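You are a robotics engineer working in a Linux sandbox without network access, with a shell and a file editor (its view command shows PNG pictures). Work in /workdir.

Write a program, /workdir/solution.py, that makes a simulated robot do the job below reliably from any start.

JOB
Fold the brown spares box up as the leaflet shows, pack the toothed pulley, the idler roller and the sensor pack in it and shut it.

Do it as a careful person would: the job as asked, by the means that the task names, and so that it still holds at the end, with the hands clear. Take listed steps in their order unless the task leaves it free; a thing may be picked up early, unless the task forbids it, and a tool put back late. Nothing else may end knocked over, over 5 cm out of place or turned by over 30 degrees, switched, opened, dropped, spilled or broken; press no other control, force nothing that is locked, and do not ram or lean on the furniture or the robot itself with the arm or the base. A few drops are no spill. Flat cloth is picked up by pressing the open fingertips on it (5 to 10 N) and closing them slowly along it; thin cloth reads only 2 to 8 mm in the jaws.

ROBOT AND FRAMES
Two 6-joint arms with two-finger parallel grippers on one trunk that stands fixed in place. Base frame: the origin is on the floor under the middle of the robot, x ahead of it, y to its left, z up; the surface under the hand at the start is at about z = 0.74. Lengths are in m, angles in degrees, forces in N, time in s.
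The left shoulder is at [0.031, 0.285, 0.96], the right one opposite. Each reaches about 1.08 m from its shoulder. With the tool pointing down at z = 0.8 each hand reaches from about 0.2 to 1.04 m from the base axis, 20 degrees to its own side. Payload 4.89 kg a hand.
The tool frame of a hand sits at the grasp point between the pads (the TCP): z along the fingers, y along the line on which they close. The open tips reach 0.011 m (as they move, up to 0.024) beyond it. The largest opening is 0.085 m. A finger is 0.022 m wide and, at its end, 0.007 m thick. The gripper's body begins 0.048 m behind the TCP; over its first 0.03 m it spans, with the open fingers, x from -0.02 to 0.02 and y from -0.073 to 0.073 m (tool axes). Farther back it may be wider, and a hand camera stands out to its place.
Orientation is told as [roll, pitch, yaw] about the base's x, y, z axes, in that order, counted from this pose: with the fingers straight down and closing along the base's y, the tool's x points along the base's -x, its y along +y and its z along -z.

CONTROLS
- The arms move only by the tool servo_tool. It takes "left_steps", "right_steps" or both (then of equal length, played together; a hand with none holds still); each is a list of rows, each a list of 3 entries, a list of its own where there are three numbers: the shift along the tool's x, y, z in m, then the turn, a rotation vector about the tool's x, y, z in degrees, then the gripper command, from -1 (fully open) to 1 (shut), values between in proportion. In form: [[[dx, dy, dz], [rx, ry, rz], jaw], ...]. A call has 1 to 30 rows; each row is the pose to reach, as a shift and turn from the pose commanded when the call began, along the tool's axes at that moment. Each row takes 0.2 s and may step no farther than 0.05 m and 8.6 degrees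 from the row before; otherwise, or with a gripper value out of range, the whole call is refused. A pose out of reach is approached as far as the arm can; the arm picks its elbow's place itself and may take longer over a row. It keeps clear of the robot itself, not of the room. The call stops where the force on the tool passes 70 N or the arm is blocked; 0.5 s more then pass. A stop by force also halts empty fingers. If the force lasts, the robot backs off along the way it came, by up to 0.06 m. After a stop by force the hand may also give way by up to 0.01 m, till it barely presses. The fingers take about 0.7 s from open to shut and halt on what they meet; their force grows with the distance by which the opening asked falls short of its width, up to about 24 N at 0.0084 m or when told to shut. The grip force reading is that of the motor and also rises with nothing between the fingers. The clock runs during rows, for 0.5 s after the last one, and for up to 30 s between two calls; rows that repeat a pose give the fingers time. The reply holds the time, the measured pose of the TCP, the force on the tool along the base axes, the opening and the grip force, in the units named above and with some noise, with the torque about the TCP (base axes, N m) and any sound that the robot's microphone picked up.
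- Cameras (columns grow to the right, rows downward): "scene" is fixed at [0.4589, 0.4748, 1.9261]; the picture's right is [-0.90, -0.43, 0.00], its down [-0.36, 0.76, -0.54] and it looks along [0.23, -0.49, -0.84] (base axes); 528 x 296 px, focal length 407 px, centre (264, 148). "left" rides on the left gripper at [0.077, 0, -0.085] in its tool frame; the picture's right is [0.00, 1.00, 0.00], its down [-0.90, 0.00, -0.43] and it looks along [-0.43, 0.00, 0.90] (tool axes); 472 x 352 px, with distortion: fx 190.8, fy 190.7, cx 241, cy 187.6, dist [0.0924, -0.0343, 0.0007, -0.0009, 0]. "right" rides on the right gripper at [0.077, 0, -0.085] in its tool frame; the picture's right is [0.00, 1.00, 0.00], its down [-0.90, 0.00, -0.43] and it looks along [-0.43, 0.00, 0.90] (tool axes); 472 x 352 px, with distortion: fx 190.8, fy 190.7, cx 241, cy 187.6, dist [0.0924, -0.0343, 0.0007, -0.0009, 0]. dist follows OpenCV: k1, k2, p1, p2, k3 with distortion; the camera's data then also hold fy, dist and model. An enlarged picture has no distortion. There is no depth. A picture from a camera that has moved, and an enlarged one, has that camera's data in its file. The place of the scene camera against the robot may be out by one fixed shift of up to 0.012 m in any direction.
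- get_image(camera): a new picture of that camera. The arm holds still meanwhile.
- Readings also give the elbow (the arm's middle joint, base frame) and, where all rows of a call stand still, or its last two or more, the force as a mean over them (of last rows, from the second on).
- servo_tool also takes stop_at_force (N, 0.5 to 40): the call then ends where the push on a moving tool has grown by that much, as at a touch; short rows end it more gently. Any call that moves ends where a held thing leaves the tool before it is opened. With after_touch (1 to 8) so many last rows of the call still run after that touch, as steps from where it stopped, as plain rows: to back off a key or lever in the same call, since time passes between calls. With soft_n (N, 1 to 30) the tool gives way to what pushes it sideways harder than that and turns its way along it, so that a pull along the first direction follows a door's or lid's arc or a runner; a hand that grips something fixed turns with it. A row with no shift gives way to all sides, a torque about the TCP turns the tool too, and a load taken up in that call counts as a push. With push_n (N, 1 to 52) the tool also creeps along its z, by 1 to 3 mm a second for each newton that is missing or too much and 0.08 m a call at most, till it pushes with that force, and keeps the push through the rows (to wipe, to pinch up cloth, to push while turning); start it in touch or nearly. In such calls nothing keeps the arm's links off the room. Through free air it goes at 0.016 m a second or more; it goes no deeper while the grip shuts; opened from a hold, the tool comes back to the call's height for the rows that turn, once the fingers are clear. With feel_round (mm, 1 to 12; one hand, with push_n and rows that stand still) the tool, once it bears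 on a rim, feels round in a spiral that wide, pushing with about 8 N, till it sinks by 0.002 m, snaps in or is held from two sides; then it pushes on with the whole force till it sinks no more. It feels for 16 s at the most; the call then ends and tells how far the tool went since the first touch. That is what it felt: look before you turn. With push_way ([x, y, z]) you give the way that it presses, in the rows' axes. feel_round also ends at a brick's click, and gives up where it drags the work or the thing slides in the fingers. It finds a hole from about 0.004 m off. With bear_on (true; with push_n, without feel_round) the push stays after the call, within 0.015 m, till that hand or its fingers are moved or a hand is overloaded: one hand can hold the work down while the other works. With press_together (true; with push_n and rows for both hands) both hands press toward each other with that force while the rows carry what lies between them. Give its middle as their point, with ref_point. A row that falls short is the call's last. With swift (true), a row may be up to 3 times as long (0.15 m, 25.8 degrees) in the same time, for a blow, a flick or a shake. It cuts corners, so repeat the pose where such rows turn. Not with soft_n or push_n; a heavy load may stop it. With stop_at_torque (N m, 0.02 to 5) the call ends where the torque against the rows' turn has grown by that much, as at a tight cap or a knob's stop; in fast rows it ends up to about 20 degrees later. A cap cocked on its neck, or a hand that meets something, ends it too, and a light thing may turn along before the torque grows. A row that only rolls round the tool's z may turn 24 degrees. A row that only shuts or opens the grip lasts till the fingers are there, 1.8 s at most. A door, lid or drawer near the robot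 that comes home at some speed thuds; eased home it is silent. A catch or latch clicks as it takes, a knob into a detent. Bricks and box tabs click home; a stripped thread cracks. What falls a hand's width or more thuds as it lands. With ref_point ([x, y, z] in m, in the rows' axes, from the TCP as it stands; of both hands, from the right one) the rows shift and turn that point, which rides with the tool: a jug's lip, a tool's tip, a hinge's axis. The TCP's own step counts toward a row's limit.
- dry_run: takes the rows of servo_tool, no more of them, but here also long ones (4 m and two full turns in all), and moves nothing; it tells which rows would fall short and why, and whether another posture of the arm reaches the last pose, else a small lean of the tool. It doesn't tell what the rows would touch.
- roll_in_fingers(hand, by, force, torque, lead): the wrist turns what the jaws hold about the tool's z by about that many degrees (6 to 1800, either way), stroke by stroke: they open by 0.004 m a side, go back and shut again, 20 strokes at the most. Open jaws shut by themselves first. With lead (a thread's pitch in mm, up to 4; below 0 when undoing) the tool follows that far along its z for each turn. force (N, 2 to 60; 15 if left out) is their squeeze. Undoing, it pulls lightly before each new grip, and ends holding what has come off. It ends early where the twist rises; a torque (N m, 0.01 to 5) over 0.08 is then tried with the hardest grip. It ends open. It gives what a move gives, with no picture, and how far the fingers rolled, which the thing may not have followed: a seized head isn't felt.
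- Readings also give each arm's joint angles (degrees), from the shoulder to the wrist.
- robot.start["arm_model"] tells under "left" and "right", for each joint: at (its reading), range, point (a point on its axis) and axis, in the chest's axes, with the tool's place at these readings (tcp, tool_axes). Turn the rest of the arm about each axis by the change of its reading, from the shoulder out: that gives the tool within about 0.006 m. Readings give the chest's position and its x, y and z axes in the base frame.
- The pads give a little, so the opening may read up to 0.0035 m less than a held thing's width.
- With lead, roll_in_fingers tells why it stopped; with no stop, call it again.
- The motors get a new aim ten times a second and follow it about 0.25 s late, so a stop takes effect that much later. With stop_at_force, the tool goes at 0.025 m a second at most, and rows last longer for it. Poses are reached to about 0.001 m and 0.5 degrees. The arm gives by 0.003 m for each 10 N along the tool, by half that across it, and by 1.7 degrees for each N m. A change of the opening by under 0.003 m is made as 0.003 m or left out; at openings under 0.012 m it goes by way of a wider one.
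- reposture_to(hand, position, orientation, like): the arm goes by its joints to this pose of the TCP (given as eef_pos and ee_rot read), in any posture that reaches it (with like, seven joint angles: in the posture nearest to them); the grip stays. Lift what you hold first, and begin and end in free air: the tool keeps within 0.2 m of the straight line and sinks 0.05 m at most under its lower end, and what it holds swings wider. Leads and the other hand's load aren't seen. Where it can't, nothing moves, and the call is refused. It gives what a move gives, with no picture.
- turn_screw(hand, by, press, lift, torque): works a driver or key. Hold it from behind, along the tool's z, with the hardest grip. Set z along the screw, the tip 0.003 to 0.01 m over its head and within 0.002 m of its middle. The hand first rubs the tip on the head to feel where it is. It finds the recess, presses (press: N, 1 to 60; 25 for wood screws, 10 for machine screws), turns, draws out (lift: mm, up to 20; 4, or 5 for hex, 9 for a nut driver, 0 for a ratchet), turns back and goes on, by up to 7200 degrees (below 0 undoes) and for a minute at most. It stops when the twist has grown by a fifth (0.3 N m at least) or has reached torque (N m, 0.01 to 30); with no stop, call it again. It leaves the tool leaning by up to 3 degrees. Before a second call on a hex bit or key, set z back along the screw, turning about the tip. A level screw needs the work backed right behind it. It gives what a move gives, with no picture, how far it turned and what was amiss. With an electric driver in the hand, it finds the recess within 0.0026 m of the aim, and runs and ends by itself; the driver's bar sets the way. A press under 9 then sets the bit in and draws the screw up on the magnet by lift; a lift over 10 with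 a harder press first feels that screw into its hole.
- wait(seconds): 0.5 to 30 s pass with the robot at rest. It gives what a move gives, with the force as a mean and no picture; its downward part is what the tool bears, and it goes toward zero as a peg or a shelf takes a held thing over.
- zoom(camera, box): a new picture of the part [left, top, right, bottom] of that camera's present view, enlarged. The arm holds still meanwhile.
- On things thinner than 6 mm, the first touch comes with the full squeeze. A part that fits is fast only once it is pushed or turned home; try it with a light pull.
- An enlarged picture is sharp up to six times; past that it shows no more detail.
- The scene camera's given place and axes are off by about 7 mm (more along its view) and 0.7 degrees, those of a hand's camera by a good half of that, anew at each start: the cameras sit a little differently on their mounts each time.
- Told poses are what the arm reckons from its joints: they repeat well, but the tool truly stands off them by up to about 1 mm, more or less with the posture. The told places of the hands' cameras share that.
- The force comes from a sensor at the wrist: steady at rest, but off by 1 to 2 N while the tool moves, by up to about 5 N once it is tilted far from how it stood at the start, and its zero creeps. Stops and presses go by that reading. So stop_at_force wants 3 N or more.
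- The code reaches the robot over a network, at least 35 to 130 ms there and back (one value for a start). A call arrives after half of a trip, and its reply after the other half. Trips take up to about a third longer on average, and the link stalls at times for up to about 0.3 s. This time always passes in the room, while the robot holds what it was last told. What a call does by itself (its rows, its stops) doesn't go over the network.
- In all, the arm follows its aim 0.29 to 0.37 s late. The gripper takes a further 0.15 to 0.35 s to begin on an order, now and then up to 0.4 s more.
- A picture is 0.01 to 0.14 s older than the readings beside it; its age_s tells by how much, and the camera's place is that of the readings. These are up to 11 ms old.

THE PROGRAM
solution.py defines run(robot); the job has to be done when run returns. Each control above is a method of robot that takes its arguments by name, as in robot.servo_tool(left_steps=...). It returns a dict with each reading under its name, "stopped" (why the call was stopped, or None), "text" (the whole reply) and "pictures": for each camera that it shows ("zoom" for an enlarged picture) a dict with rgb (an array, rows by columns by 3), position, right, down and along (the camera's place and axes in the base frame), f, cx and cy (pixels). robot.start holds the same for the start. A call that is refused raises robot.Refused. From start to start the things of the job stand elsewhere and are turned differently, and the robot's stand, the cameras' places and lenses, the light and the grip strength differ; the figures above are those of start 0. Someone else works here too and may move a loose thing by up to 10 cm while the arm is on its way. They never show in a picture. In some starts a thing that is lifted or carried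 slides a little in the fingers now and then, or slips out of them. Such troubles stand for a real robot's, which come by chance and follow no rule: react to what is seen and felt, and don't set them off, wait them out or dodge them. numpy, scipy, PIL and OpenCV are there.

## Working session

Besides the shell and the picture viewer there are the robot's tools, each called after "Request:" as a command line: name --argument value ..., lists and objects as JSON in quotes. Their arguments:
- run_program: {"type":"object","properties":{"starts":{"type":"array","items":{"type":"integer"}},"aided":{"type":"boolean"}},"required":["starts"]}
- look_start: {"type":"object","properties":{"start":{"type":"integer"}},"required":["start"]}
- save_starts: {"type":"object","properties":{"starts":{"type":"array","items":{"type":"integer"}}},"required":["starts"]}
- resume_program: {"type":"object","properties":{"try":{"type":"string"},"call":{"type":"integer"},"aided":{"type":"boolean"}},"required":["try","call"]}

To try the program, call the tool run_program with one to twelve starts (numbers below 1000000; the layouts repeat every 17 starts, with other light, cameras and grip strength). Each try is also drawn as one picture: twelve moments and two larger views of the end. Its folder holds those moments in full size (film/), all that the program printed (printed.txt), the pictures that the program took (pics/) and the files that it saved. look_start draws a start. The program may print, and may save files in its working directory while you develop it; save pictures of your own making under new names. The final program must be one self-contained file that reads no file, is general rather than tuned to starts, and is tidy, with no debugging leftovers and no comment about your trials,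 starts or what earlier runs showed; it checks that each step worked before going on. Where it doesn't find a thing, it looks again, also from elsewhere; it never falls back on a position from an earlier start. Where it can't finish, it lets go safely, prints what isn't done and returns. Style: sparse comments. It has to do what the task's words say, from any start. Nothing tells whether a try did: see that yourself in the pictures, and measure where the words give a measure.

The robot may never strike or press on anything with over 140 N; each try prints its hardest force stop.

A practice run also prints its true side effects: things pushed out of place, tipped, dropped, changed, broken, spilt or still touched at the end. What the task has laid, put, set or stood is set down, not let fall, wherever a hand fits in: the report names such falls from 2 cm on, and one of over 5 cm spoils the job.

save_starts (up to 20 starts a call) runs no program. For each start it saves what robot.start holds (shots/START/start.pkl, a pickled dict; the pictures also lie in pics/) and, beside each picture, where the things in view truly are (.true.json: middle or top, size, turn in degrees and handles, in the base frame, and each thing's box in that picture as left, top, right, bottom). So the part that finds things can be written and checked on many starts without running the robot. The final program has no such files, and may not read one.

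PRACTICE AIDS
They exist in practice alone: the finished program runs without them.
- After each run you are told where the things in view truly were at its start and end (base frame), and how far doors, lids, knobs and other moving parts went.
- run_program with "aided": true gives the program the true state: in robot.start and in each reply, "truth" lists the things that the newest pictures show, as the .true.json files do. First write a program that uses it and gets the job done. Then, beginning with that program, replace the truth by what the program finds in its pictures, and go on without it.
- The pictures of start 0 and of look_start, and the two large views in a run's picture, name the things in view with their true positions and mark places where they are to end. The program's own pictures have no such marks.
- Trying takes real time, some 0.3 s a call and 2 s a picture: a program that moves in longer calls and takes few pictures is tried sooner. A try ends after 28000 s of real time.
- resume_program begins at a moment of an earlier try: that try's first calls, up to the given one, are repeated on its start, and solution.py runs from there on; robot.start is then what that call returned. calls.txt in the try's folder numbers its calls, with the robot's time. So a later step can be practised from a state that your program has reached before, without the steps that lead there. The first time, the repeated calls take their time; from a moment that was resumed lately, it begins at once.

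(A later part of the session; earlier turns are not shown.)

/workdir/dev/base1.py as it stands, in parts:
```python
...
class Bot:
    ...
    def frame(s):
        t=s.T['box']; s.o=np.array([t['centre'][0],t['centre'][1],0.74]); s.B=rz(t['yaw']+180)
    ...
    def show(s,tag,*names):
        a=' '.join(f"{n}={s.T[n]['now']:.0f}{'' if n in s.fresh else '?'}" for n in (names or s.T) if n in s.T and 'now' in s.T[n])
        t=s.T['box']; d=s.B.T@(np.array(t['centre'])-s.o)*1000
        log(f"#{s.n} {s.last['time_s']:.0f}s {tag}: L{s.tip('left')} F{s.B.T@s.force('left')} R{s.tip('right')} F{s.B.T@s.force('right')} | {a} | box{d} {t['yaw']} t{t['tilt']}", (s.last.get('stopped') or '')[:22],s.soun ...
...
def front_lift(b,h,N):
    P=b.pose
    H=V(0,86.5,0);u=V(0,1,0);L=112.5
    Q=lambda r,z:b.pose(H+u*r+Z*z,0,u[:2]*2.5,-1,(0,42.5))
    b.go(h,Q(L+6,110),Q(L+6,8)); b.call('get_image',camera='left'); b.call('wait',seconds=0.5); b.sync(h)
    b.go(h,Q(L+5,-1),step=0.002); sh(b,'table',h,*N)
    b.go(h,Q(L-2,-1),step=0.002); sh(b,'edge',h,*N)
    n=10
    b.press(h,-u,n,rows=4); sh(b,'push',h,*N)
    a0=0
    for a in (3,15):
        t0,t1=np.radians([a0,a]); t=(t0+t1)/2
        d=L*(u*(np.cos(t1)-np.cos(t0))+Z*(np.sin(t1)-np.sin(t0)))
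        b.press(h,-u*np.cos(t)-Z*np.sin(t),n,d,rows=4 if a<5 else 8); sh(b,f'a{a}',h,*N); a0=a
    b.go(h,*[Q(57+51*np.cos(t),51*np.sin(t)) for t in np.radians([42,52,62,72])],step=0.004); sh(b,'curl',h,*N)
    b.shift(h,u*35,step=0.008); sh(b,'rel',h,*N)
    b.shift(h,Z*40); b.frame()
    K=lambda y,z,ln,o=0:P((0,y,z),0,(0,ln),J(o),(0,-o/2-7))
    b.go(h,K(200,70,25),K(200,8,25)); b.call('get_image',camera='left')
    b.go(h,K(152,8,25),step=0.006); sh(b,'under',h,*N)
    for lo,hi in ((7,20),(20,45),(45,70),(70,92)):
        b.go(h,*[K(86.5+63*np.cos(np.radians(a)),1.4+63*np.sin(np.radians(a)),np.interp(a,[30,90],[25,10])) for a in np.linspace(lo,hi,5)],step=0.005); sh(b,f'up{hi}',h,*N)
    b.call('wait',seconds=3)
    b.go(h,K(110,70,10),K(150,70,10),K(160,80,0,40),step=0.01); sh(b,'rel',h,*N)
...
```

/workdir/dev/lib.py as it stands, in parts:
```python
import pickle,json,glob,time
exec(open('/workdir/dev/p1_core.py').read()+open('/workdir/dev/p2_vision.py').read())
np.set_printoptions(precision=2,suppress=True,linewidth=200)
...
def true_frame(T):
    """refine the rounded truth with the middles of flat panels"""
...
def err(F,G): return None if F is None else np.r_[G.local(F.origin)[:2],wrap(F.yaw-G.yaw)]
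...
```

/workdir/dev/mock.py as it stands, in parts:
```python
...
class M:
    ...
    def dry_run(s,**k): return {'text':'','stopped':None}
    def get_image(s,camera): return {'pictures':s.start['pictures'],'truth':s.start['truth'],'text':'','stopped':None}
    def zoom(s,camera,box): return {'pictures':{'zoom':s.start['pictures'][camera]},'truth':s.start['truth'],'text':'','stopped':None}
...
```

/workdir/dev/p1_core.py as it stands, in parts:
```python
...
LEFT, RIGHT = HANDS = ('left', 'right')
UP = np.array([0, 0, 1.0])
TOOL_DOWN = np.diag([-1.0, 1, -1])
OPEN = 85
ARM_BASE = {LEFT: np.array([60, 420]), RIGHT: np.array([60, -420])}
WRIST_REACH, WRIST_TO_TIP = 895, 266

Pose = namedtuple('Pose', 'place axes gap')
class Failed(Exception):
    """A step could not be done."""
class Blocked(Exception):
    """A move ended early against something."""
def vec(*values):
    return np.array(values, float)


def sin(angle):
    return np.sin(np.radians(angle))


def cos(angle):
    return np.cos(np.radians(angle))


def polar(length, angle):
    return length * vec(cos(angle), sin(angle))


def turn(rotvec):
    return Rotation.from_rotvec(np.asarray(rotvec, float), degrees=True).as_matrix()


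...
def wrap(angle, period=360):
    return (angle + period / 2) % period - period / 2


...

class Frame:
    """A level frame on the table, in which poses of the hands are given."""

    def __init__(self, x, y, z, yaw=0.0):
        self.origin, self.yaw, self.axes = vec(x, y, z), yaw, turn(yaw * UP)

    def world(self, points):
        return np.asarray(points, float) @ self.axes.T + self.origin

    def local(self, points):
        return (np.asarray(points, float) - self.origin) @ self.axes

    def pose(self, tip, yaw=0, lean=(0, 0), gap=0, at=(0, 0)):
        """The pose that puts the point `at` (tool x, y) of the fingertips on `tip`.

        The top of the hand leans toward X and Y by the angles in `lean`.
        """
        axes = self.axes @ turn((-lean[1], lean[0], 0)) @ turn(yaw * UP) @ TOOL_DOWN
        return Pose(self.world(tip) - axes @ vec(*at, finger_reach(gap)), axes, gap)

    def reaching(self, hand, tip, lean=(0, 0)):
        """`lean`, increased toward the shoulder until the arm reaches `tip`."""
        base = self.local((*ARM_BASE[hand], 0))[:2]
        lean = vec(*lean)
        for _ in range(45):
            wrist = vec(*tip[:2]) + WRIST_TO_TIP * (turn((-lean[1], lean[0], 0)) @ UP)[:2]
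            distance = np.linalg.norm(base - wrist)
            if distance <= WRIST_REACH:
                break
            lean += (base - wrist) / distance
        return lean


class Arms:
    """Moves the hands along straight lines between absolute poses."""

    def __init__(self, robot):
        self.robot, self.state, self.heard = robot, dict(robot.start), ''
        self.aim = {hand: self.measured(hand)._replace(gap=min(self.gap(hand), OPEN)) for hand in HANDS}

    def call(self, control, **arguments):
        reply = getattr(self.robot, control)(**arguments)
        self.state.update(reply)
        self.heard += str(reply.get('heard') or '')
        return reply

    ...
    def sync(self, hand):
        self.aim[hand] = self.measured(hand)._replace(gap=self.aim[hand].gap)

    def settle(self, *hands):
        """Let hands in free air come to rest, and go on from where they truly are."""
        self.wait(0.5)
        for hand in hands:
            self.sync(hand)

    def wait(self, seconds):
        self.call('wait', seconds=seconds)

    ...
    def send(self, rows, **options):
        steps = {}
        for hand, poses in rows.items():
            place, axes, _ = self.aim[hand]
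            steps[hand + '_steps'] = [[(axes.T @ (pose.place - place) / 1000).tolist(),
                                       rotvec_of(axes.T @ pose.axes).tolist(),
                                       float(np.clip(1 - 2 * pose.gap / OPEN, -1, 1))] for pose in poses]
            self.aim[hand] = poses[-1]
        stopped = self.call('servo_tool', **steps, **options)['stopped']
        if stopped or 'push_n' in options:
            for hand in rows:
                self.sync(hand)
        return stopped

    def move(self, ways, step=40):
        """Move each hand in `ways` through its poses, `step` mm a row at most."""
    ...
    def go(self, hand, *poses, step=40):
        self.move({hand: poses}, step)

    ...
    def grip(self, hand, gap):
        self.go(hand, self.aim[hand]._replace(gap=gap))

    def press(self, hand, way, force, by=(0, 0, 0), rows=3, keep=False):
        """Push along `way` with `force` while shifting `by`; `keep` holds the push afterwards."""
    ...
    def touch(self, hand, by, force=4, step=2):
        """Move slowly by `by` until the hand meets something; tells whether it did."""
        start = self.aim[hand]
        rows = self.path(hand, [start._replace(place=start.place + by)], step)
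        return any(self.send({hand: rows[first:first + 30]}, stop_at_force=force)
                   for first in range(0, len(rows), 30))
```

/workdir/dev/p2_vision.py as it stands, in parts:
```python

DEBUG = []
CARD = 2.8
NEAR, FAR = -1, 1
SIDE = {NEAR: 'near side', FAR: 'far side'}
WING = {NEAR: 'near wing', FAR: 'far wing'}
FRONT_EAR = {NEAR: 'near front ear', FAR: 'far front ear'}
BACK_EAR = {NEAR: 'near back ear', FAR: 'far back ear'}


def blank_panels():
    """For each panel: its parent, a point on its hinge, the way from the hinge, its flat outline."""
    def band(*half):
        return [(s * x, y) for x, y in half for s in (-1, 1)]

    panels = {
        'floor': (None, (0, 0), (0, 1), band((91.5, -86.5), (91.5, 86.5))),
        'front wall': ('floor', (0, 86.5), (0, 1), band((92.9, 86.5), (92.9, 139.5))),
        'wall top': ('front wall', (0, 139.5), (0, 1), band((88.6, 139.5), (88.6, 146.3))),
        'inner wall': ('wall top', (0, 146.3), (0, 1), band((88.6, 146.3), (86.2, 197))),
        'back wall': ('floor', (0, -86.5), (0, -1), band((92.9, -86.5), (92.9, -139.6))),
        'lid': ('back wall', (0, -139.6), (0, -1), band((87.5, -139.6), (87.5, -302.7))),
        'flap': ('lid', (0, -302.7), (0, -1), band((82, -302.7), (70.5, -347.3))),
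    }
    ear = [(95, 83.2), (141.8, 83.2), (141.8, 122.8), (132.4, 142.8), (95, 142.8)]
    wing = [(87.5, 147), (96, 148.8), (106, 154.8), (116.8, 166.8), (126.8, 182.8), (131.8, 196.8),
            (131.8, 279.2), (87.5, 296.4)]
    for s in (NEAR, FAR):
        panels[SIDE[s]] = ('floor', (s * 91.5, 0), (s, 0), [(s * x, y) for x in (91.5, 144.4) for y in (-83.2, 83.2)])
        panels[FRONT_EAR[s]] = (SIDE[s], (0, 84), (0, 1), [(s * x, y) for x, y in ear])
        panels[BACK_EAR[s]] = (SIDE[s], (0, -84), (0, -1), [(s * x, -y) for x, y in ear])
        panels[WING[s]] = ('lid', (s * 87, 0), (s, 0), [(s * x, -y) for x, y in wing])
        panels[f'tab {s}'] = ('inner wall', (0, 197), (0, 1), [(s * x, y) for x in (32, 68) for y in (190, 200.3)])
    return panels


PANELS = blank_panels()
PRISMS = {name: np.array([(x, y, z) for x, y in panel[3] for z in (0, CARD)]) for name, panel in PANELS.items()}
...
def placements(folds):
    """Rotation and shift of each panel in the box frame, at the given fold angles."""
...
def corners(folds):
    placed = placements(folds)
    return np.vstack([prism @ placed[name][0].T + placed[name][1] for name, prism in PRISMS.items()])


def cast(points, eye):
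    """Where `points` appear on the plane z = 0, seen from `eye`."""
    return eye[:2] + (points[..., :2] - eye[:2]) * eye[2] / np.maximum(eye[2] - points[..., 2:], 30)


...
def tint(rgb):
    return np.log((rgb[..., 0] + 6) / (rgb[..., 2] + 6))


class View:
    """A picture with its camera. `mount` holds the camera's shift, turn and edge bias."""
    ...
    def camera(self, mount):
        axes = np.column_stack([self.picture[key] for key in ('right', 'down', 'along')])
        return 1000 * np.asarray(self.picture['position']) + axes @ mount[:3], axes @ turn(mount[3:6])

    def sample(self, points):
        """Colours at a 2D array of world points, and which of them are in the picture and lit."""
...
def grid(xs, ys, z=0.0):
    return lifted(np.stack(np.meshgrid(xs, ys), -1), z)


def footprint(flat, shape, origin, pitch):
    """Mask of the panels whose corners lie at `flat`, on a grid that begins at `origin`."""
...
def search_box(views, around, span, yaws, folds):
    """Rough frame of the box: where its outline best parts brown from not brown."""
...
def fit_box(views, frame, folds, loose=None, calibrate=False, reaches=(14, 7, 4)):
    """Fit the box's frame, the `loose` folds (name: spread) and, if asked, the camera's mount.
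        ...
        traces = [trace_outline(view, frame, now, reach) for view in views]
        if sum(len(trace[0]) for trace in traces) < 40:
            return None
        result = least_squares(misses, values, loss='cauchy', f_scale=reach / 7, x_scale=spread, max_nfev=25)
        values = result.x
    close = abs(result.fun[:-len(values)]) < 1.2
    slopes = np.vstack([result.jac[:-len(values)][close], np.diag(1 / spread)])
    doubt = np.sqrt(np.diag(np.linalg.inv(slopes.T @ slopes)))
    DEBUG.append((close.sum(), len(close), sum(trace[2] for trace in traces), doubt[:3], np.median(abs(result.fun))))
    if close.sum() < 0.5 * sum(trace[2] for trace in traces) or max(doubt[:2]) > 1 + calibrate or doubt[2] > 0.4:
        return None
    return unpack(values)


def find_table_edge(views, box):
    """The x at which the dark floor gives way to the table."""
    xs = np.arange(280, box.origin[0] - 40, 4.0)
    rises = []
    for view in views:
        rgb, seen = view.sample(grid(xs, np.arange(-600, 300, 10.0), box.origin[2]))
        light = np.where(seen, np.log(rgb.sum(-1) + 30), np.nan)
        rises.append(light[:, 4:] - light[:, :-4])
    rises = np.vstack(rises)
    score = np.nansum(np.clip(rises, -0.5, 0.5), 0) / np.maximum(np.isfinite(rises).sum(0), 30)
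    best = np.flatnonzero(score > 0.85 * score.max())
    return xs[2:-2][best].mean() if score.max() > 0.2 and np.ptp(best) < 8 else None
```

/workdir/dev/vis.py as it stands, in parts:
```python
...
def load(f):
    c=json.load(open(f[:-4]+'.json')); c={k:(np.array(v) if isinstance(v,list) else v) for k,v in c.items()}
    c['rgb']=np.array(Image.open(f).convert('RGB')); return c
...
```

```bash
cd /workdir
python3 - <<'E'
import re
p='/workdir/dev/p1_core.py'; s=open(p).read()
s=s.replace("""ARM_BASE = {LEFT: np.array([60, 420]), RIGHT: np.array([60, -420])}
WRIST_REACH, WRIST_TO_TIP = 895, 266
""","""SHOULDER = {LEFT: np.array([60, 420, 960]), RIGHT: np.array([60, -420, 960])}
LONGEST_STRETCH = 795
""")
s=s.replace('''class Frame:''','''def stretch(hand, pose):
    """Distance from the shoulder to the first wrist joint that `pose` asks for."""
    wrist = pose.place - 242 * pose.axes[:, 2] - SHOULDER[hand]
    aside = np.degrees(np.arcsin(134 / np.linalg.norm(wrist[:2]))) * np.sign(SHOULDER[hand][1])
    plane = np.array([turn(aside * UP) @ (*wrist[:2], 0) / np.linalg.norm(wrist[:2]), UP])
    outward, upward = plane @ pose.axes[:, 2]
    return np.linalg.norm(plane @ wrist - 100 * vec(-upward, outward) / np.hypot(outward, upward))


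class Frame:''')
a=s.index("    def reaching("); b=s.index("class Arms:")
s=s[:a]+'''    def lean_to_reach(self, hand, tip, lean=(0, 0)):
        """`lean`, increased toward the shoulder until the arm reaches `tip`."""
        inward, lean = (self.local(SHOULDER[hand]) - tip)[:2], vec(*lean)
        for _ in range(40):
            if stretch(hand, self.pose(tip, 0, lean)) > LONGEST_STRETCH:
                lean += inward / np.linalg.norm(inward)
        return lean

    def reach(self, hand, tip, yaw=0, lean=(0, 0), gap=0):
        return self.pose(tip, yaw, self.lean_to_reach(hand, tip, lean), gap)


'''+s[b:]
s=s.replace("""        stopped = self.call('servo_tool', **steps, **options)['stopped']
""","""        reply = self.call('servo_tool', **steps, **options)
        stopped = reply['stopped'] or ('short by' in reply['text'] and 'a pose is out of reach')
""")
open(p,'w').write(s)

p='/workdir/dev/p2_vision.py'; s=open(p).read()
s=s[:s.index("def find_table_edge")]+'''def find_rim(views, points):
    """Index of the column of `points` at which the light table first gives way to the dark."""
    drops = []
    for view in views:
        rgb, seen = view.sample(points)
        light = np.where(seen, np.log(rgb.sum(-1) + 30), np.nan)
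        drops.append(light[:, :-4] - light[:, 4:])
    drops = np.vstack(drops)
    share = (drops > 0.25).sum(0) / np.maximum(np.isfinite(drops).sum(0), 15)
    return int(np.argmax(share > 0.6 * share.max())) + 3 if share.max() > 0.4 else None


def ring_means(light, pitch, inner, outer, sectors):
    """For each pixel, the mean of `light` in each sector of a ring around it."""
    offsets = pitch * np.arange(-(outer // pitch), outer // pitch + 1)
    x, y = np.meshgrid(offsets, offsets)
    ring = (np.hypot(x, y) >= inner) & (np.hypot(x, y) <= outer)
    sector = np.round(np.arctan2(y, x) / (2 * np.pi) * sectors) % sectors
    kernels = [np.float32(ring & (sector == i)) for i in range(sectors)]
    return np.array([cv2.filter2D(light, -1, kernel / kernel.sum()) for kernel in kernels])


def wheel_scores(item, rgb, pitch):
    """The pulley is a plain disc with a dark bore, the roller a light ring in a dark tyre."""
    light = np.log(rgb.mean(-1) + 20)
    bore = ring_means(light, pitch, 0, 2.2, 1)[0]
    hub, rim = ring_means(light, pitch, 5.5, 9, 8), ring_means(light, pitch, 13, 17, 8)
    if item == PULLEY:
        return np.sort(hub, 0)[1] - bore - 1.5 * abs(rim - hub.mean(0)).mean(0) - 2 * np.maximum(4.0 - rim.mean(0), 0)
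    around = np.sort(ring_means(light, pitch, 24, 29, 8), 0)[3]
    return np.minimum((hub - rim).min(0), around - rim.max(0)) + 0.2 * np.clip(hub.mean(0) - bore, -1, 1)


def pack_scores(blue, pitch, eye, yaw):
    """The sensor pack is blue, but for the white half of its top."""
    size = int(56 // pitch)
    solid = np.array([(x, y, z) for x in (-33, 33) for y in (-20, 20) for z in (0, -ITEM_TOP)]) @ turn(yaw * UP).T
    label = np.array([(x, y, 0) for x in (-33, 33) for y in (-20, -1)]) @ turn(yaw * UP).T
    body, white = np.zeros((2, 2 * size + 1, 2 * size + 1), np.uint8)
    for mask, points in ((body, solid), (white, label)):
        hull = cv2.convexHull(np.round((cast(points, eye) / pitch + size) * 16).astype(np.int32))
        cv2.fillConvexPoly(mask, hull, 1, shift=4)
    inside = np.float32(body > white)
    outside = cv2.dilate(body, np.ones((2 * int(8 // pitch) + 1,) * 2, np.uint8)) - inside
    return cv2.filter2D(blue, -1, inside / inside.sum() - outside / outside.sum())


def find_item(view, item, around, span, allowed):
    """Frame of the likeliest place of `item` within `span` of `around` where `allowed` holds."""
    pitch = 1 if span <= 60 else 2
    offsets = np.arange(-span - 56, span + 57, pitch)
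    points = grid(offsets, offsets, ITEM_TOP) + around.origin
    rgb, seen = view.sample(points)
    valid = cv2.erode(np.uint8(seen), np.ones((40 // pitch,) * 2, np.uint8), borderValue=0) & allowed(points)
    valid &= abs(points - around.origin)[..., :2].max(-1) <= span

    def peak(scores):
        index = np.unravel_index(np.where(valid, scores, -9).argmax(), scores.shape)
        return scores[index] if valid[index] else -9, points[index]

    if item == SENSOR:
        blue = np.clip(np.percentile(tint(rgb)[seen], 15) - tint(rgb), 0, 0.7) * (rgb[..., 2] > 45) if seen.any() else 0 * rgb[..., 0]
        eye = view.eye - peak(cv2.blur(blue, (30 // pitch,) * 2) - cv2.blur(blue, (90 // pitch,) * 2))[1]
        yaw = 0
        for turns in (range(0, 360, 15), range(-9, 10, 3), (-1, 0, 1)):
            score, place, yaw = max(((*peak(pack_scores(blue, pitch, eye, yaw + t)), yaw + t) for t in turns),
                                    key=lambda found: found[0])
    else:
        (score, place), yaw = peak(wheel_scores(item, rgb, pitch)), 0
    DEBUG.append(score)
    return Frame(*place[:2], around.origin[2], wrap(yaw, 180)) if score > LEAST_SCORE[item] else None
'''
s=s.replace("""BACK_EAR = {NEAR: 'near back ear', FAR: 'far back ear'}
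""","""BACK_EAR = {NEAR: 'near back ear', FAR: 'far back ear'}
PULLEY, ROLLER, SENSOR = ITEMS = ('toothed pulley', 'idler roller', 'sensor pack')
ITEM_TOP = 20.5
LEAST_SCORE = {PULLEY: -1, ROLLER: -1, SENSOR: -1}
""")
open(p,'w').write(s)
E
cat > /tmp/t4.py <<'E'
exec(open('/workdir/dev/lib.py').read())
M=pickle.load(open('/tmp/mounts.pkl','rb'))
for s in range(9):
    V=pickle.load(open(f'/workdir/runs/041_start{s}/views.pkl','rb')); G=true_frame(V[-1][3]); T=V[-1][3]
    S=[View(V[0][2],M[s]),View(V[1][2],np.zeros(7))]
    xs=np.arange(G.origin[0]-40,280,-4.); i=find_rim(S,grid(xs,np.arange(-600,300,10.),740)); edge=xs[i]
    ys=np.arange(G.origin[1]+200,800,4.); i=find_rim(S[:1],grid(np.arange(edge+30,edge+330,10.),ys,740).transpose(1,0,2)); end=ys[i]
    out=f'{s} edge {edge:.0f} end {end:.0f} |'
    for n in ITEMS:
        F=Frame(*(np.array(T[n]['centre'][:2])*1000),740,T[n]['yaw'] if n==SENSOR else 0)
        on=lambda p:(p[...,0]>edge)&(p[...,1]<end)&(p[...,0]<edge+600)
        off=lambda p:on(p)&(np.linalg.norm((p-F.origin)[...,:2],axis=-1)>(50 if n==SENSOR else 25))
        for v,ar,span in((S[0],Frame(750,150,740),400),(View([v for v in V if v[0]==n][0][2],M[s]),F,130)):
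            r=find_item(v,n,ar,span,on); a=DEBUG[-1]; find_item(v,n,ar,span,off); e=err(r,F)
            out+=f" {a:.2f}/{DEBUG[-1]:.2f} "+('none' if e is None else f"{np.hypot(*e[:2]):.0f}"+(f",{wrap(e[2],180):.0f}" if n==SENSOR else ''))
        out+=' |'
    print(out)
E
time python3 /tmp/t4.py
```

```text
0 edge 561 end 307 | 0.26/0.26 310 -0.00/-0.00 130 | 0.68/0.01 0 1.01/0.00 0 | 0.43/0.29 21,0 0.48/0.16 21,0 |
1 edge 610 end 455 | 0.14/0.02 3 0.88/0.19 0 | 0.49/0.02 2 0.97/0.00 2 | 0.43/0.17 2,1 0.49/0.15 2,-2 |
2 edge 456 end 455 | 0.30/0.05 1 0.97/0.02 2 | 0.44/0.02 1 0.91/0.01 3 | 0.48/0.22 2,-1 0.57/0.19 0,-1 |
3 edge 462 end 457 | 0.84/0.18 4 1.46/0.27 2 | 0.60/0.01 1 1.21/0.01 0 | 0.33/0.13 24,-1 0.44/0.18 24,-4 |
4 edge 460 end 457 | 0.50/0.10 1 1.23/0.07 0 | 0.65/0.01 1 1.04/0.00 3 | 0.50/0.13 2,0 0.57/0.13 2,-1 |
5 edge 404 end 454 | 0.48/0.07 1 1.03/0.01 0 | 0.66/0.01 1 1.01/0.00 0 | 0.50/0.10 2,2 0.55/0.18 2,-1 |
6 edge 558 end 404 | 0.58/0.12 1 1.47/0.37 0 | 0.67/0.12 2 0.96/0.01 2 | 0.29/0.16 3,-1 0.46/0.13 2,-2 |
7 edge 407 end 353 | 1.02/0.25 2 1.40/0.12 3 | 0.61/0.11 1 1.02/0.06 2 | 0.41/0.13 2,1 0.43/0.16 2,0 |
8 edge 602 end 501 | 0.50/0.09 2 1.22/0.01 2 | 0.14/0.05 4 1.14/-0.00 2 | 0.52/0.19 2,1 0.54/0.17 2,0 |
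real	0m11.359s
user	0m11.138s
sys	0m0.346s
```

```bash
cd /workdir; python3 - <<'E'
p='/workdir/dev/p2_vision.py'; s=open(p).read()
a=s.index("def pack_scores"); b=s.index("def find_item")
s=s[:a]+'''def pack_scores(blue, light, pitch, eye, yaw):
    """The sensor pack is blue, but for a white half of its top that bears a bar code."""
    size = 56 // pitch

    def mask(xs, ys, zs=(0,)):
        points = cast(np.array([(x, y, z) for x in xs for y in ys for z in zs]) @ turn(yaw * UP).T, eye)
        hull = cv2.convexHull(np.round((points / pitch + size) * 16).astype(np.int32))
        return cv2.fillConvexPoly(np.zeros((2 * size + 1,) * 2, np.uint8), hull, 1, shift=4)

    def contrast(picture, inside, whole):
        rest = whole > inside
        return cv2.filter2D(picture, -1, inside / inside.sum() - rest / rest.sum())

    body, label, code = mask((-33, 33), (-20, 20), (0, -ITEM_TOP)), mask((-33, 33), (-20, -1)), mask((-22, 22), (-13, -7))
    surround = cv2.dilate(body, np.ones((16 // pitch + 1,) * 2, np.uint8))
    barred = -contrast(light, code, mask((-30, 30), (-18, -3)))
    return contrast(blue, body > label, surround) + np.clip(barred, -0.05, 0.15)


'''+s[b:]
s=s.replace("""def wheel_scores(item, rgb, pitch):""","""def wheel_scores(item, light, pitch):""").replace("""    light = np.log(rgb.mean(-1) + 20)
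    bore =""","""    bore =""")
s=s.replace("""    valid &= abs(points - around.origin)[..., :2].max(-1) <= span
""","""    valid &= abs(points - around.origin)[..., :2].max(-1) <= span
    if not valid.any():
        return None
    light = np.log(rgb.mean(-1) + 20)
""").replace("return scores[index] if valid[index] else -9, points[index]","return scores[index], points[index]")
s=s.replace("(rgb[..., 2] > 45) if seen.any() else 0 * rgb[..., 0]","(rgb[..., 2] > 45)").replace("pack_scores(blue, pitch, eye, yaw + t)","pack_scores(blue, light, pitch, eye, yaw + t)").replace("wheel_scores(item, rgb, pitch))","wheel_scores(item, light, pitch))")
open(p,'w').write(s)
E
cat >> /tmp/t4.py <<'E'
    if s==0:
        o=np.arange(-400,400,1.); rgb,_=S[0].sample(grid(o+750,o+150,760.5)); im=rgb.astype(np.uint8).copy(); r=find_item(S[0],PULLEY,Frame(750,150,740),400,on)
        cv2.circle(im,(int(r.origin[0]-350),int(r.origin[1]+250)),30,(255,0,0)); Image.fromarray(im[::-1]).save('/tmp/m.png')
E
python3 /tmp/t4.py
```

```text
0 edge 561 end 307 | 0.26/0.26 310 -0.00/-0.00 130 | 0.68/0.01 0 1.01/0.00 0 | 0.55/0.43 0,0 0.61/0.26 0,-1 |
1 edge 610 end 455 | 0.14/0.02 3 0.88/0.19 0 | 0.49/0.02 2 0.97/0.00 2 | 0.53/0.32 2,1 0.64/0.21 2,-2 |
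2 edge 456 end 455 | 0.30/0.05 1 0.97/0.02 2 | 0.44/0.02 1 0.91/0.01 3 | 0.56/0.36 1,0 0.72/0.25 0,-1 |
3 edge 462 end 457 | 0.84/0.18 4 1.46/0.27 2 | 0.60/0.01 1 1.21/0.01 0 | 0.46/0.21 1,-1 0.60/0.19 0,1 |
4 edge 460 end 457 | 0.50/0.10 1 1.23/0.07 0 | 0.65/0.01 1 1.04/0.00 3 | 0.65/0.28 2,0 0.72/0.24 2,-1 |
5 edge 404 end 454 | 0.48/0.07 1 1.03/0.01 0 | 0.66/0.01 1 1.01/0.00 0 | 0.60/0.23 2,-2 0.70/0.19 2,-1 |
6 edge 558 end 404 | 0.58/0.12 1 1.47/0.37 0 | 0.67/0.12 2 0.96/0.01 2 | 0.31/0.31 321,-72 0.61/0.16 2,-2 |
7 edge 407 end 353 | 1.02/0.25 2 1.40/0.12 3 | 0.61/0.11 1 1.02/0.06 2 | 0.49/0.17 2,1 0.50/0.21 2,0 |
8 edge 602 end 501 | 0.50/0.09 2 1.22/0.01 2 | 0.14/0.05 4 1.14/-0.00 2 | 0.64/0.33 2,-2 0.69/0.20 2,0 |
```

View /tmp/m.png

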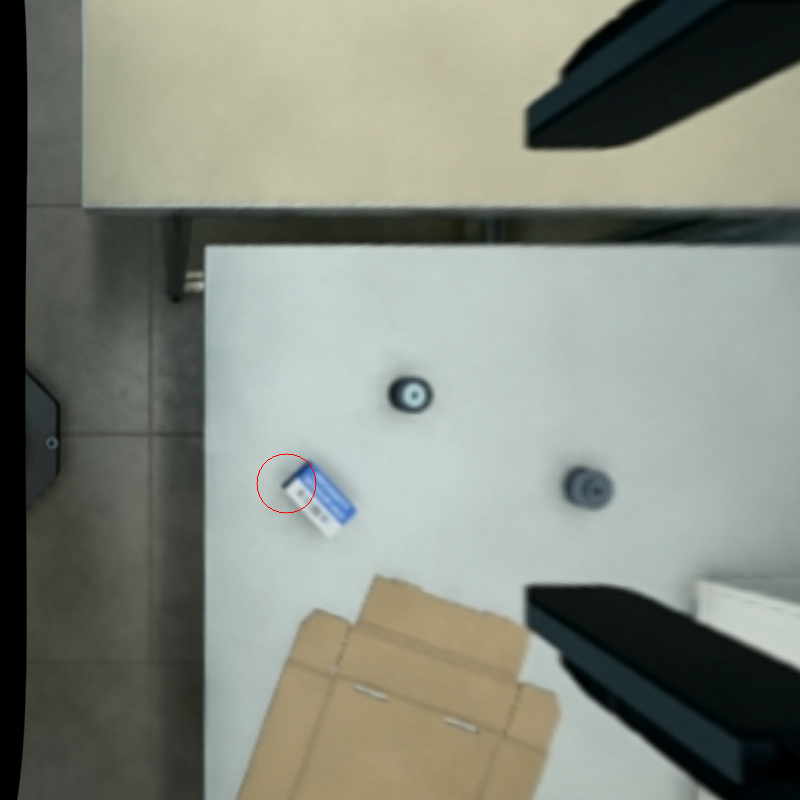

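```bash
cd /workdir; python3 - <<'E'
p='/workdir/dev/p2_vision.py'; s=open(p).read()
s=s.replace("""        blue = np.clip(np.percentile(tint(rgb)[seen], 15) - tint(rgb), 0, 0.7) * (rgb[..., 2] > 45)
""","""        lit = seen & (light > np.median(light[seen]) - 0.3)
        excess = rgb[..., 2] * np.exp(np.percentile(tint(rgb)[lit], 15)) - rgb[..., 0]
        blue = np.clip(2.6 * excess / (rgb[..., 2] + np.percentile(rgb[..., 2][seen], 80)), 0, 0.7)
""")
open(p,'w').write(s)
E
python3 /tmp/t4.py | cut -d'|' -f1,4
```

```text
0 edge 561 end 307 | 0.55/0.23 0,0 0.57/0.23 2,0 
1 edge 610 end 455 | 0.56/0.27 2,1 0.66/0.21 2,-2 
2 edge 456 end 455 | 0.58/0.27 1,0 0.70/0.25 0,-1 
3 edge 462 end 457 | 0.55/0.23 1,-1 0.56/0.19 0,1 
4 edge 460 end 457 | 0.65/0.23 2,0 0.72/0.26 2,0 
5 edge 404 end 454 | 0.60/0.21 2,-2 0.68/0.19 2,-1 
6 edge 558 end 404 | 0.40/0.21 2,-1 0.58/0.19 2,-1 
7 edge 407 end 353 | 0.48/0.19 2,-2 0.50/0.21 2,0 
8 edge 602 end 501 | 0.62/0.29 2,-2 0.68/0.21 2,0 
```

```bash
cd /workdir; python3 - <<'E'
p='/workdir/dev/p2_vision.py'; s=open(p).read()
s=s.replace("DEBUG = []\n","").replace("    DEBUG.append((close.sum(), len(close), sum(trace[2] for trace in traces), doubt[:3], np.median(abs(result.fun))))\n","").replace("    DEBUG.append(score)\n","")
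s=s.replace("LEAST_SCORE = {PULLEY: -1, ROLLER: -1, SENSOR: -1}","LEAST_SCORE = {PULLEY: 0.45, ROLLER: 0.35, SENSOR: 0.38}")
s=s.replace("def find_rim(",'''def fold_by_outline(view, frame, folds, name, angles):
    """The one of `angles` for a fold at which the box best covers the brown of the picture."""
    points = grid(np.arange(-240, 240, 2), np.arange(-520, 320, 2))
    rgb, seen = view.sample(frame.world(points))
    seen &= rgb.max(-1) > 45
    eye = frame.local(view.eye)
    masks = np.array([footprint(cast(corners({**folds, name: angle}), eye), seen.shape, points[0, 0, :2], 2)
                      for angle in angles], bool)
    inside, outside = seen & masks.all(0), seen & ~masks.any(0)
    if min(inside.sum(), outside.sum()) < 500:
        return np.nan
    card, background = np.median(tint(rgb)[inside]), np.percentile(tint(rgb)[outside], 35)
    brown = np.clip((tint(rgb) - (card + background) / 2) / 0.1, -1, 1) * seen
    return angles[np.argmax([brown[mask].sum() for mask in masks] - 0.5 * abs(vec(*angles) - folds.get(name, 0)))]


def ear_by_fluting(view, frame, folds, name):
    """The fold of an ear, from the dark fluting that shows along its top edge."""
    angles = np.arange(-40, 125, 2)
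    across, along = np.sign(PRISMS[name][0, :2])
    strip = np.array([(across * 141.8, along * y, CARD / 2 + z) for z in np.arange(-8, 8.1, 1) for y in range(97, 123)])
    scores = []
    for angle in angles:
        axes, shift = placements({**folds, name: angle})[name]
        rgb, seen = view.sample(frame.world(strip @ axes.T + shift).reshape(17, -1, 3))
        light = np.log(rgb.mean(-1) + 20)
        darkness = np.minimum(light[:9], light[8:]) - light[4:13]
        fluting = darkness.mean(1) + abs(np.diff(light[4:13], axis=1)).mean(1)
        scores.append((fluting - 0.02 * abs(np.arange(-4, 5))).max() * seen.all())
    return angles[np.argmax(scores)] if max(scores) > 0.08 else np.nan


def find_rim(''')
open(p,'w').write(s)
E
cat > dev/p3_job.py <<'E'


OUTWARD = {LEFT: 1, RIGHT: -1}
ITEM_WIDTH = {PULLEY: 42, ROLLER: 38, SENSOR: 40}
ITEM_RADIUS = {PULLEY: 21, ROLLER: 19, SENSOR: 39}
ITEM_SLOT = {PULLEY: (-43, 10), ROLLER: (44, 10), SENSOR: (0, -42)}

# Where the working hand's camera looks from (tip, yaw), and where and how the other hand holds the box.
Look = namedtuple('Look', 'hand tip yaw')
Hold = namedtuple('Hold', 'hand spot lean force against yaw', defaults=((0, 0), 0))
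OVER_BACK = Look(RIGHT, (0, -120, 170), 90)
OVER_LID = Look(RIGHT, (0, -320, 170), 90)
OVER_TRAY = Look(RIGHT, (20, -90, 210), 0)
OVER_FRONT = Look(LEFT, (0, 140, 170), -90)
OVER_ITEMS = Look(LEFT, (30, 30, 170), 0)


class Bench:
    """Knows where the table and the box are, and brings the box within reach of both hands."""

    def __init__(self, robot):
        self.arms = Arms(robot)
        self.mount = {hand: np.zeros(7) for hand in HANDS}
        self.bias = {hand: np.zeros(4) for hand in HANDS}
        self.table = Frame(0, 0, 740)
        self.box, self.folds, self.items = {}, {}, {}
        self.edge = self.left_end = self.station = self.holding = None

    def view(self, hand):
        self.arms.settle(hand)
        return View(self.arms.call('get_image', camera=hand)['pictures'][hand], self.mount[hand])

    def set_box(self, hand, frame):
        """Each arm reckons its place a little differently, so each has its own frame of the box."""
        for other in HANDS:
            self.box[other] = Frame(*(np.r_[frame.origin, frame.yaw] + self.bias[other] - self.bias[hand]))

    def rise(self, hand, height):
        self.arms.shift(hand, UP * max(self.table.origin[2] + height - self.arms.tip(hand)[2], 0))

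    def stand_by(self, hand):
        self.rise(hand, 110)
        self.arms.go(hand, self.table.reach(hand, (self.edge + 80, {LEFT: 300, RIGHT: -560}[hand], 260), gap=OPEN))

    def survey(self):
        for hand in HANDS:
            self.rise(hand, 330)
        for x, y, z in ((600, 200, 400), (520, 130, 450), (700, 260, 380)):
            self.arms.move({hand: [self.table.reach(hand, (x, OUTWARD[hand] * y - 20, z), gap=OPEN)] for hand in HANDS})
            views = [self.view(hand) for hand in HANDS]
            box = search_box(views, Frame(700, -150, self.table.origin[2]), 400, range(-180, 180, 4), {})
            if not box:
                continue
            x, y, z = box.origin
            xs, ys = np.arange(x - 40, 280, -4), np.arange(y + 200, 800, 4)
            front = find_rim(views, grid(xs, np.arange(-600, 300, 10), z))
            if front is None:
                continue
            left = find_rim(views[:1], grid(xs[front] + np.arange(30, 330, 10), ys, z).transpose(1, 0, 2))
            self.edge, self.left_end = xs[front], ys[left] if left else 500
            self.set_box(LEFT, box)
            self.choose_station()
            return
        raise Failed('the blank was not found')

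    def choose_station(self):
        """The box is folded square to the table's edge, where the left hand still reaches its lid."""
        for y in range(-150, -40, 10):
            self.station = Frame(self.edge + 105, y, self.table.origin[2])
            farthest = self.station.pose((35, -190, 100), lean=(-10, 20)), self.station.pose((145, 60, 110), lean=(0, 10))
            if all(stretch(LEFT, pose) < LONGEST_STRETCH + 5 for pose in farthest):
                return

    def calibrate(self, hand):
        """Find how the hand's camera sits on its mount, from four views of the flat blank."""
        self.stand_by(RIGHT if hand == LEFT else LEFT)
        out = OUTWARD[hand]
        for _ in range(3):
            x, y, z = self.box[hand].origin
            over, views = Frame(min(x, self.edge + 170), y + {LEFT: 40, RIGHT: -100}[hand], z), []
            self.rise(hand, 150)
            for aside, height, yaw in ((90, 240, -90), (90, 170, 0), (-90, 240, 90), (-70, 150, 0)):
                self.arms.go(hand, over.reach(hand, (0, out * aside, height), out * yaw, gap=OPEN))
                views.append(self.view(hand))
            rough = search_box(views[-2:], self.box[hand], 150, self.box[hand].yaw + np.arange(-48, 49, 3), {})
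            fit = rough and fit_box(views, rough, {}, calibrate=True, reaches=(18, 10, 6, 4))
            self.box[hand] = fit[0] if fit else rough or self.box[hand]
            if fit and all(fit_box([View(view.picture, fit[2])], fit[0], {}, reaches=(4,)) for view in views[::2]):
                self.mount[hand] = fit[2]
                return
        raise Failed(f'the {hand} camera could not be set on the blank')

    def feel_table(self, hand):
        box, spot = self.box[hand], (0, OUTWARD[hand] * 110)
        self.arms.go(hand, box.pose((*spot, 100)), box.pose((*spot, 14)))
        self.arms.settle(hand)
        if not self.arms.touch(hand, -25 * UP, step=1):
            raise Failed('the blank was not felt under the hand')
        self.box[hand] = Frame(*box.origin[:2], self.arms.tip(hand)[2] - FELT_CARD, box.yaw)
        self.arms.shift(hand, 15 * UP, step=5)
        self.rise(hand, 110)

    def gauge(self):
        """Set both arms and their cameras on the blank where it will be folded."""
        for hand in HANDS:
            self.look(OVER_FRONT if hand == LEFT else OVER_BACK)
            self.feel_table(hand)
            felt = self.box[hand]
            self.bias[hand] = np.array([0, 0, felt.origin[2] - self.table.origin[2], 0])
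            self.stand_by(hand)
        for hand in HANDS:
            self.calibrate(hand)
        skew = np.r_[self.box[RIGHT].origin - self.box[LEFT].origin, self.box[RIGHT].yaw - self.box[LEFT].yaw]
        if abs(skew).max() < 5:
            self.bias[RIGHT] = self.bias[LEFT] + skew
        self.set_box(RIGHT, self.box[RIGHT])

    def look(self, look, keep_frame=False):
        """Find the box anew from above and return the view; other places are tried if need be."""
        hand, loose = look.hand, {name: 8 for name in self.folds if name not in self.fixed_folds()}
        for aside in ((0, 0, 0), (0, 0, 0), (-30, OUTWARD[hand] * 30, 60), (20, OUTWARD[hand] * 50, 120)):
            box = self.box[hand]
            self.rise(hand, 110)
            self.arms.go(hand, box.reach(hand, vec(*look.tip) + aside, look.yaw, gap=OPEN))
            view = self.view(hand)
            if keep_frame:
                return view
            fit = fit_box([view], box, self.folds, loose)
            if not fit:
                rough = search_box([view], box, 140, box.yaw + np.arange(-45, 46, 3), self.folds)
                fit = rough and fit_box([view], rough, self.folds, loose)
            if fit:
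                self.set_box(hand, fit[0])
                if np.linalg.norm(fit[0].origin - box.origin) < 25:
                    return view
        raise Failed('the box was lost from sight')

    def fixed_folds(self):
        latched = self.folds.get('front wall') == 90
        return ['front wall', 'wall top', 'inner wall', *SIDE.values(), *FRONT_EAR.values()] * latched

    def on_station(self, distance, angle):
        box = self.box[LEFT]
        return np.linalg.norm((box.origin - self.station.origin)[:2]) < distance and abs(wrap(box.yaw)) < angle

    def drag_frames(self):
        """The box's way to its station: first turned and drawn in, then slid along the edge."""
        (x, y, z), yaw, (to_x, to_y, _) = self.box[LEFT].origin, wrap(self.box[LEFT].yaw), self.station.origin
        drawn = [Frame(x + (to_x - x) * t, y, z, yaw * (1 - t)) for t in np.linspace(0, 1, 10)]
        return drawn + [Frame(to_x, y + (to_y - y) * t, z) for t in np.linspace(0.2, 1, 5)]

    def drag(self):
        """Slide the box to its station with a fingertip of each hand."""
        arms, frames = self.arms, self.drag_frames()
        spots, ways = {LEFT: (0, 30), RIGHT: (0, -230)}, {}
        for hand, yaw, lean in ((RIGHT, 0, (0, -10)), (LEFT, -90, (0, 15))):
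            tips = [self.table.local(frame.world((*spots[hand], 0))) for frame in frames]
            for tip in tips:
                lean = self.table.lean_to_reach(hand, tip + 100 * UP, lean)
            ways[hand] = [self.table.pose(tip, yaw, lean) for tip in tips]
            arms.go(hand, *[ways[hand][0]._replace(place=ways[hand][0].place + z * UP) for z in (100, 18)])
        for hand in HANDS:
            arms.settle(hand)
            if not arms.touch(hand, -28 * UP, step=1.5):
                raise Blocked('no card under the hand')
            depth = arms.aim[hand].place[2] - ways[hand][0].place[2] - 2
            ways[hand] = [pose._replace(place=pose.place + depth * UP) for pose in ways[hand]]
        arms.move({hand: way[:1] for hand, way in ways.items()})
        arms.move(ways, step=30)
        for height in (6, 15, 110):
            arms.move({hand: [way[-1]._replace(place=way[-1].place + height * UP)] for hand, way in ways.items()})
        self.set_box(LEFT, frames[-1])

    def hold(self, hold, look):
        """Have one hand bear on the box while the other finds it exactly; returns that view."""
        if hold != self.holding:
            self.release()
            if self.outward_move(hold.hand, hold.spot) > self.outward_move(look.hand, look.tip):
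                self.hover(hold)
            self.look(look)
            if not self.on_station(30, 8):
                self.bring_to_station()
                self.look(look)
            self.bear_on(hold)
        return self.look(look)

    def outward_move(self, hand, spot):
        return OUTWARD[hand] * (spot[1] - self.box[hand].local(self.arms.tip(hand))[1])

    def hold_pose(self, hold, height):
        box = self.box[hold.hand]
        return box.pose((*hold.spot, height), hold.yaw, box.lean_to_reach(hold.hand, (*hold.spot, 0), hold.lean))

    def hover(self, hold):
        self.arms.go(hold.hand, self.hold_pose(hold, 100))

    def bear_on(self, hold):
        arms, hand, box = self.arms, hold.hand, self.box[hold.hand]
        self.hover(hold)
        arms.go(hand, self.hold_pose(hold, 18))
        arms.go(hand, self.hold_pose(hold, 7), step=4)
        self.holding = hold
        arms.press(hand, -UP, hold.force, rows=8, keep=True)
        for _ in range(2):
            # The arm bends under its own push; take out the sideways load that this leaves.
            ease = (arms.force(hand) - box.axes @ (*hold.against, 0)) * (0.22, 0.22, 0)
            if np.linalg.norm(ease) > 0.6:
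                arms.press(hand, -UP, hold.force, ease, keep=True)

    def release(self):
        if self.holding:
            hand, self.holding = self.holding.hand, None
            self.arms.shift(hand, 32 * UP, step=8)
            self.arms.sync(hand)
            self.rise(hand, 100)

    def back_off(self):
        """Take both hands off whatever they have met."""
        self.holding = None
        for hand in HANDS:
            self.arms.sync(hand)
            try:
                if self.arms.aim[hand].gap < 20 and self.arms.gap(hand) > 2:
                    self.arms.grip(hand, self.arms.gap(hand) + 14)
                self.arms.shift(hand, -30 * self.arms.aim[hand].axes[:, 2], step=6)
                self.arms.settle(hand)
                self.rise(hand, 130)
            except Blocked:
                continue

    def attempt(self, what, action, *arguments, tries=3):
        """Run `action` until it reports success."""
        for _ in range(tries):
            try:
                if action(*arguments):
                    return
            except Blocked:
                self.back_off()
        raise Failed(f'could not {what}')


class Picker(Bench):
    """Finds and carries the loose parts with the left hand."""

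    def on_table(self, points):
        return (points[..., 0] > self.edge) & (points[..., 0] < self.edge + 620) & (points[..., 1] < self.left_end)

    def spot_item(self, view, item, around, span):
        others = [place.origin for name, place in self.items.items() if name != item]

        def allowed(points):
            apart = [np.linalg.norm((points - other)[..., :2], axis=-1) > 30 for other in others]
            return np.all([self.on_table(points)] + apart, axis=0)

        return find_item(view, item, around, span, allowed)

    def find_items(self, wanted):
        """Look over the table until each of the `wanted` items has been seen."""
        for item in wanted:
            self.items.pop(item, None)
        for ahead, y, yaw in ((170, 170, 0), (330, 170, 0), (170, 30, 0), (330, 300, 0), (120, 300, 0), (250, 120, 60)):
            self.rise(LEFT, 110)
            self.arms.go(LEFT, self.table.reach(LEFT, (self.edge + min(ahead, 200), y, 290), yaw, gap=OPEN),
                         self.table.reach(LEFT, (self.edge + ahead, y, 290), yaw, gap=OPEN))
            view = self.view(LEFT)
            for item in (SENSOR, ROLLER, PULLEY):
                if item in wanted and item not in self.items:
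                    found = self.spot_item(view, item, Frame(self.edge + ahead + 30, y, self.box[LEFT].origin[2]), 300)
                    self.items.update({item: found} if found else {})
            if all(item in self.items for item in wanted):
                return
        raise Failed('not found: ' + ', '.join(item for item in wanted if item not in self.items))

    def in_box(self, place, margin=0):
        x, y, _ = self.box[LEFT].local(place.origin)
        return self.folds.get('front wall') == 90 and abs(x) < 90 - margin and -82 + margin < y < 78 - margin

    def grasp_pose(self, item):
        """The hand shut on the item, turned so that its fingers keep clear of the other items."""
        place, inside = self.items[item], self.in_box(self.items[item])
        tip = self.table.local(place.origin) + (2 + CARD * inside) * UP
        lean = self.table.lean_to_reach(LEFT, tip + 60 * UP)
        natural = np.degrees(np.arctan2(-lean[1], -lean[0])) if lean.any() else self.box[LEFT].yaw

        def crowding(yaw):
            grasp = Frame(*place.origin, yaw)
            gaps = [np.linalg.norm(np.maximum(abs(grasp.local(other.origin)[:2]) - (11, 48), 0)) - ITEM_RADIUS[name]
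                    for name, other in self.items.items() if name != item]
            return -min(gaps + [8]) + abs(yaw - natural) / 30

        yaw = place.yaw if item == SENSOR else min(natural + np.arange(-75, 76, 15), key=crowding)
        tip[2] += 28 * abs(lean @ (-sin(yaw), cos(yaw))) / 57 + 11 * abs(lean @ (cos(yaw), sin(yaw))) / 57
        return self.table.pose(tip, yaw, lean, ITEM_WIDTH[item])

    def pick(self, item):
        """Home in on the item from two heights and grip it; returns the grasp, or None."""
        arms, seen = self.arms, None
        for _ in range(3):
            for height, span in ((130, 130), (55, 30)):
                grasp, seen = self.grasp_pose(item), self.items[item]
                inside = self.in_box(seen)
                above = self.table.local(grasp.place) + (height + 10 * inside - 22) * UP
                if height > 100:
                    self.rise(LEFT, 110)
                    arms.go(LEFT, self.table.reach(LEFT, above + (-10, 10, 20), np.degrees(np.arctan2(
                        -grasp.axes[0, 1], grasp.axes[1, 1])), gap=OPEN))
                else:
                    arms.go(LEFT, grasp._replace(place=grasp.place + (height + 10 * inside) * UP, gap=OPEN))
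                found = self.spot_item(self.view(LEFT), item, Frame(*seen.origin[:2], self.item_floor(seen)), span)
                if not found:
                    break
                self.items[item] = Frame(*found.origin[:2], self.box[LEFT].origin[2], found.yaw)
            if found and np.linalg.norm((found.origin - seen.origin)[:2]) < 4:
                break
            if not found and height > 100:
                self.find_items([item])
        else:
            return None
        grasp, gap = self.grasp_pose(item), ITEM_WIDTH[item] + (14 if inside else 26)
        arms.go(LEFT, grasp._replace(place=grasp.place + 55 * UP, gap=gap))
        arms.go(LEFT, grasp._replace(place=grasp.place + 30 * UP, gap=gap))
        arms.settle(LEFT)
        if arms.touch(LEFT, grasp.place - arms.aim[LEFT].place, force=6, step=5) and arms.aim[LEFT].place[2] > grasp.place[2] + 5:
            return None
        arms.grip(LEFT, 0)
        if not self.carrying(item):
            arms.grip(LEFT, gap)
            return None
        return arms.aim[LEFT]

    def item_floor(self, place):
        return self.box[LEFT].origin[2] + CARD * self.in_box(place)

    def carrying(self, item):
        return self.arms.gap(LEFT) > 15

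    def carry(self, item, stops, floor):
        """Take the item through `stops` (frames of its foot) and set it down at height `floor`."""
        arms, grasp, start = self.arms, self.pick(item), self.items.get(item)
        if not grasp:
            return False
        start = Frame(*start.origin[:2], self.item_floor(start), start.yaw if item == SENSOR else np.degrees(
            np.arctan2(-grasp.axes[0, 1], grasp.axes[1, 1])))

        def carried(frame):
            return Pose(frame.world(start.local(grasp.place)), frame.axes @ start.axes.T @ grasp.axes, 0)

        stops = stops(start)
        for stop in stops:
            arms.go(LEFT, carried(stop), step=20)
            if not self.carrying(item):
                return False
        end = Frame(*stops[-1].origin[:2], floor + 16, stops[-1].yaw)
        arms.go(LEFT, carried(end), step=10)
        arms.settle(LEFT)
        if not self.carrying(item):
            return False
        arms.touch(LEFT, -19 * UP, force=3, step=1.5)
        arms.grip(LEFT, arms.gap(LEFT) + 14)
        arms.shift(LEFT, 30 * UP, step=10)
        self.rise(LEFT, 110)
        self.items[item] = Frame(*end.origin[:2], self.box[LEFT].origin[2], end.yaw)
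        return True

    def in_the_way(self, place, radius):
        """Whether a thing at `place` would be met by the box or by the hands that fold it."""
        x, y, _ = self.station.local(place)
        swept = np.array([frame.local(place)[:2] for frame in self.drag_frames()])
        near_blank = (abs(swept - (0, -74)) < vec(145, 274) + radius + 15).all(1).any()
        return near_blank or (abs(x) < 200 + radius and -450 < y < 245 + radius)

    def needs_parking(self, item):
        place = self.items[item]
        lean = self.table.lean_to_reach(LEFT, self.table.local(place.origin) + 60 * UP)
        return not self.in_box(place) and (np.linalg.norm(lean) > 3 or self.in_the_way(place.origin, ITEM_RADIUS[item]))

    def park(self, item):
        """Set the item down on a free and handy spot beside the station."""
        def stops(start):
            spots = grid(self.edge + np.arange(60, 300, 15), np.arange(self.left_end - 45, 0, -15), start.origin[2]).reshape(-1, 3)
            room = [min([np.linalg.norm(spot - other.origin) for name, other in self.items.items() if name != item] + [95])
                    - 200 * self.in_the_way(spot, 50 if item == SENSOR else 35) - np.linalg.norm(spot - start.origin) / 50
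                    for spot in spots]
            self.parking = Frame(*spots[np.argmax(room)] + 30 * UP, 0 if item == SENSOR else start.yaw)
            return [Frame(*start.origin + 30 * UP, start.yaw), self.parking]

        return self.carry(item, stops, self.box[LEFT].origin[2])

    def bring_to_station(self):
        for _ in range(4):
            self.stand_by(RIGHT)
            loose = [item for item in ITEMS if item not in self.items or not self.in_box(self.items[item])]
            for _ in range(6):
                self.find_items(loose)
                awkward = [item for item in loose if self.needs_parking(item)]
                if not awkward:
                    break
                for item in awkward:
                    self.park(item)
            else:
                raise Failed('could not clear the way for the blank')
            before = self.box[LEFT]
            self.look(OVER_FRONT)
            if np.linalg.norm(self.box[LEFT].origin - before.origin) > 15:
                continue
            for _ in range(3):
                if self.on_station(8, 2.5):
                    return
                self.drag()
                self.look(OVER_FRONT)
        raise Failed('could not slide the blank within reach')

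    def pack(self, item):
        self.look(OVER_ITEMS)
        if self.needs_parking(item) and np.linalg.norm(self.table.lean_to_reach(
                LEFT, self.table.local(self.items[item].origin) + 60 * UP)) > 3:
            self.park(item)
        box, (x, y) = self.box[LEFT], ITEM_SLOT[item]

        def stops(start):
            def at(x, y, z, yaw=box.yaw):
                return Frame(*box.world((x, y, z)), yaw)

            from_x, from_y, _ = box.local(start.origin)
            if self.in_box(start):
                return [at(from_x, from_y, 68, start.yaw), at(x, y, 68)]
            return [at(from_x, from_y, 30, start.yaw), at(from_x, max(from_y, 150), 30, start.yaw), at(x, 150, 30),
                    at(x, 140, 68), at(x, y, 68)]

        self.carry(item, stops, box.origin[2] + CARD)
        return self.packed(item, self.look(OVER_ITEMS))

    def packed(self, item, view):
        box = self.box[LEFT]
        found = self.spot_item(view, item, Frame(*box.origin + CARD * UP), 90)
        if found and self.in_box(found):
            self.items[item] = Frame(*found.origin[:2], box.origin[2], found.yaw)
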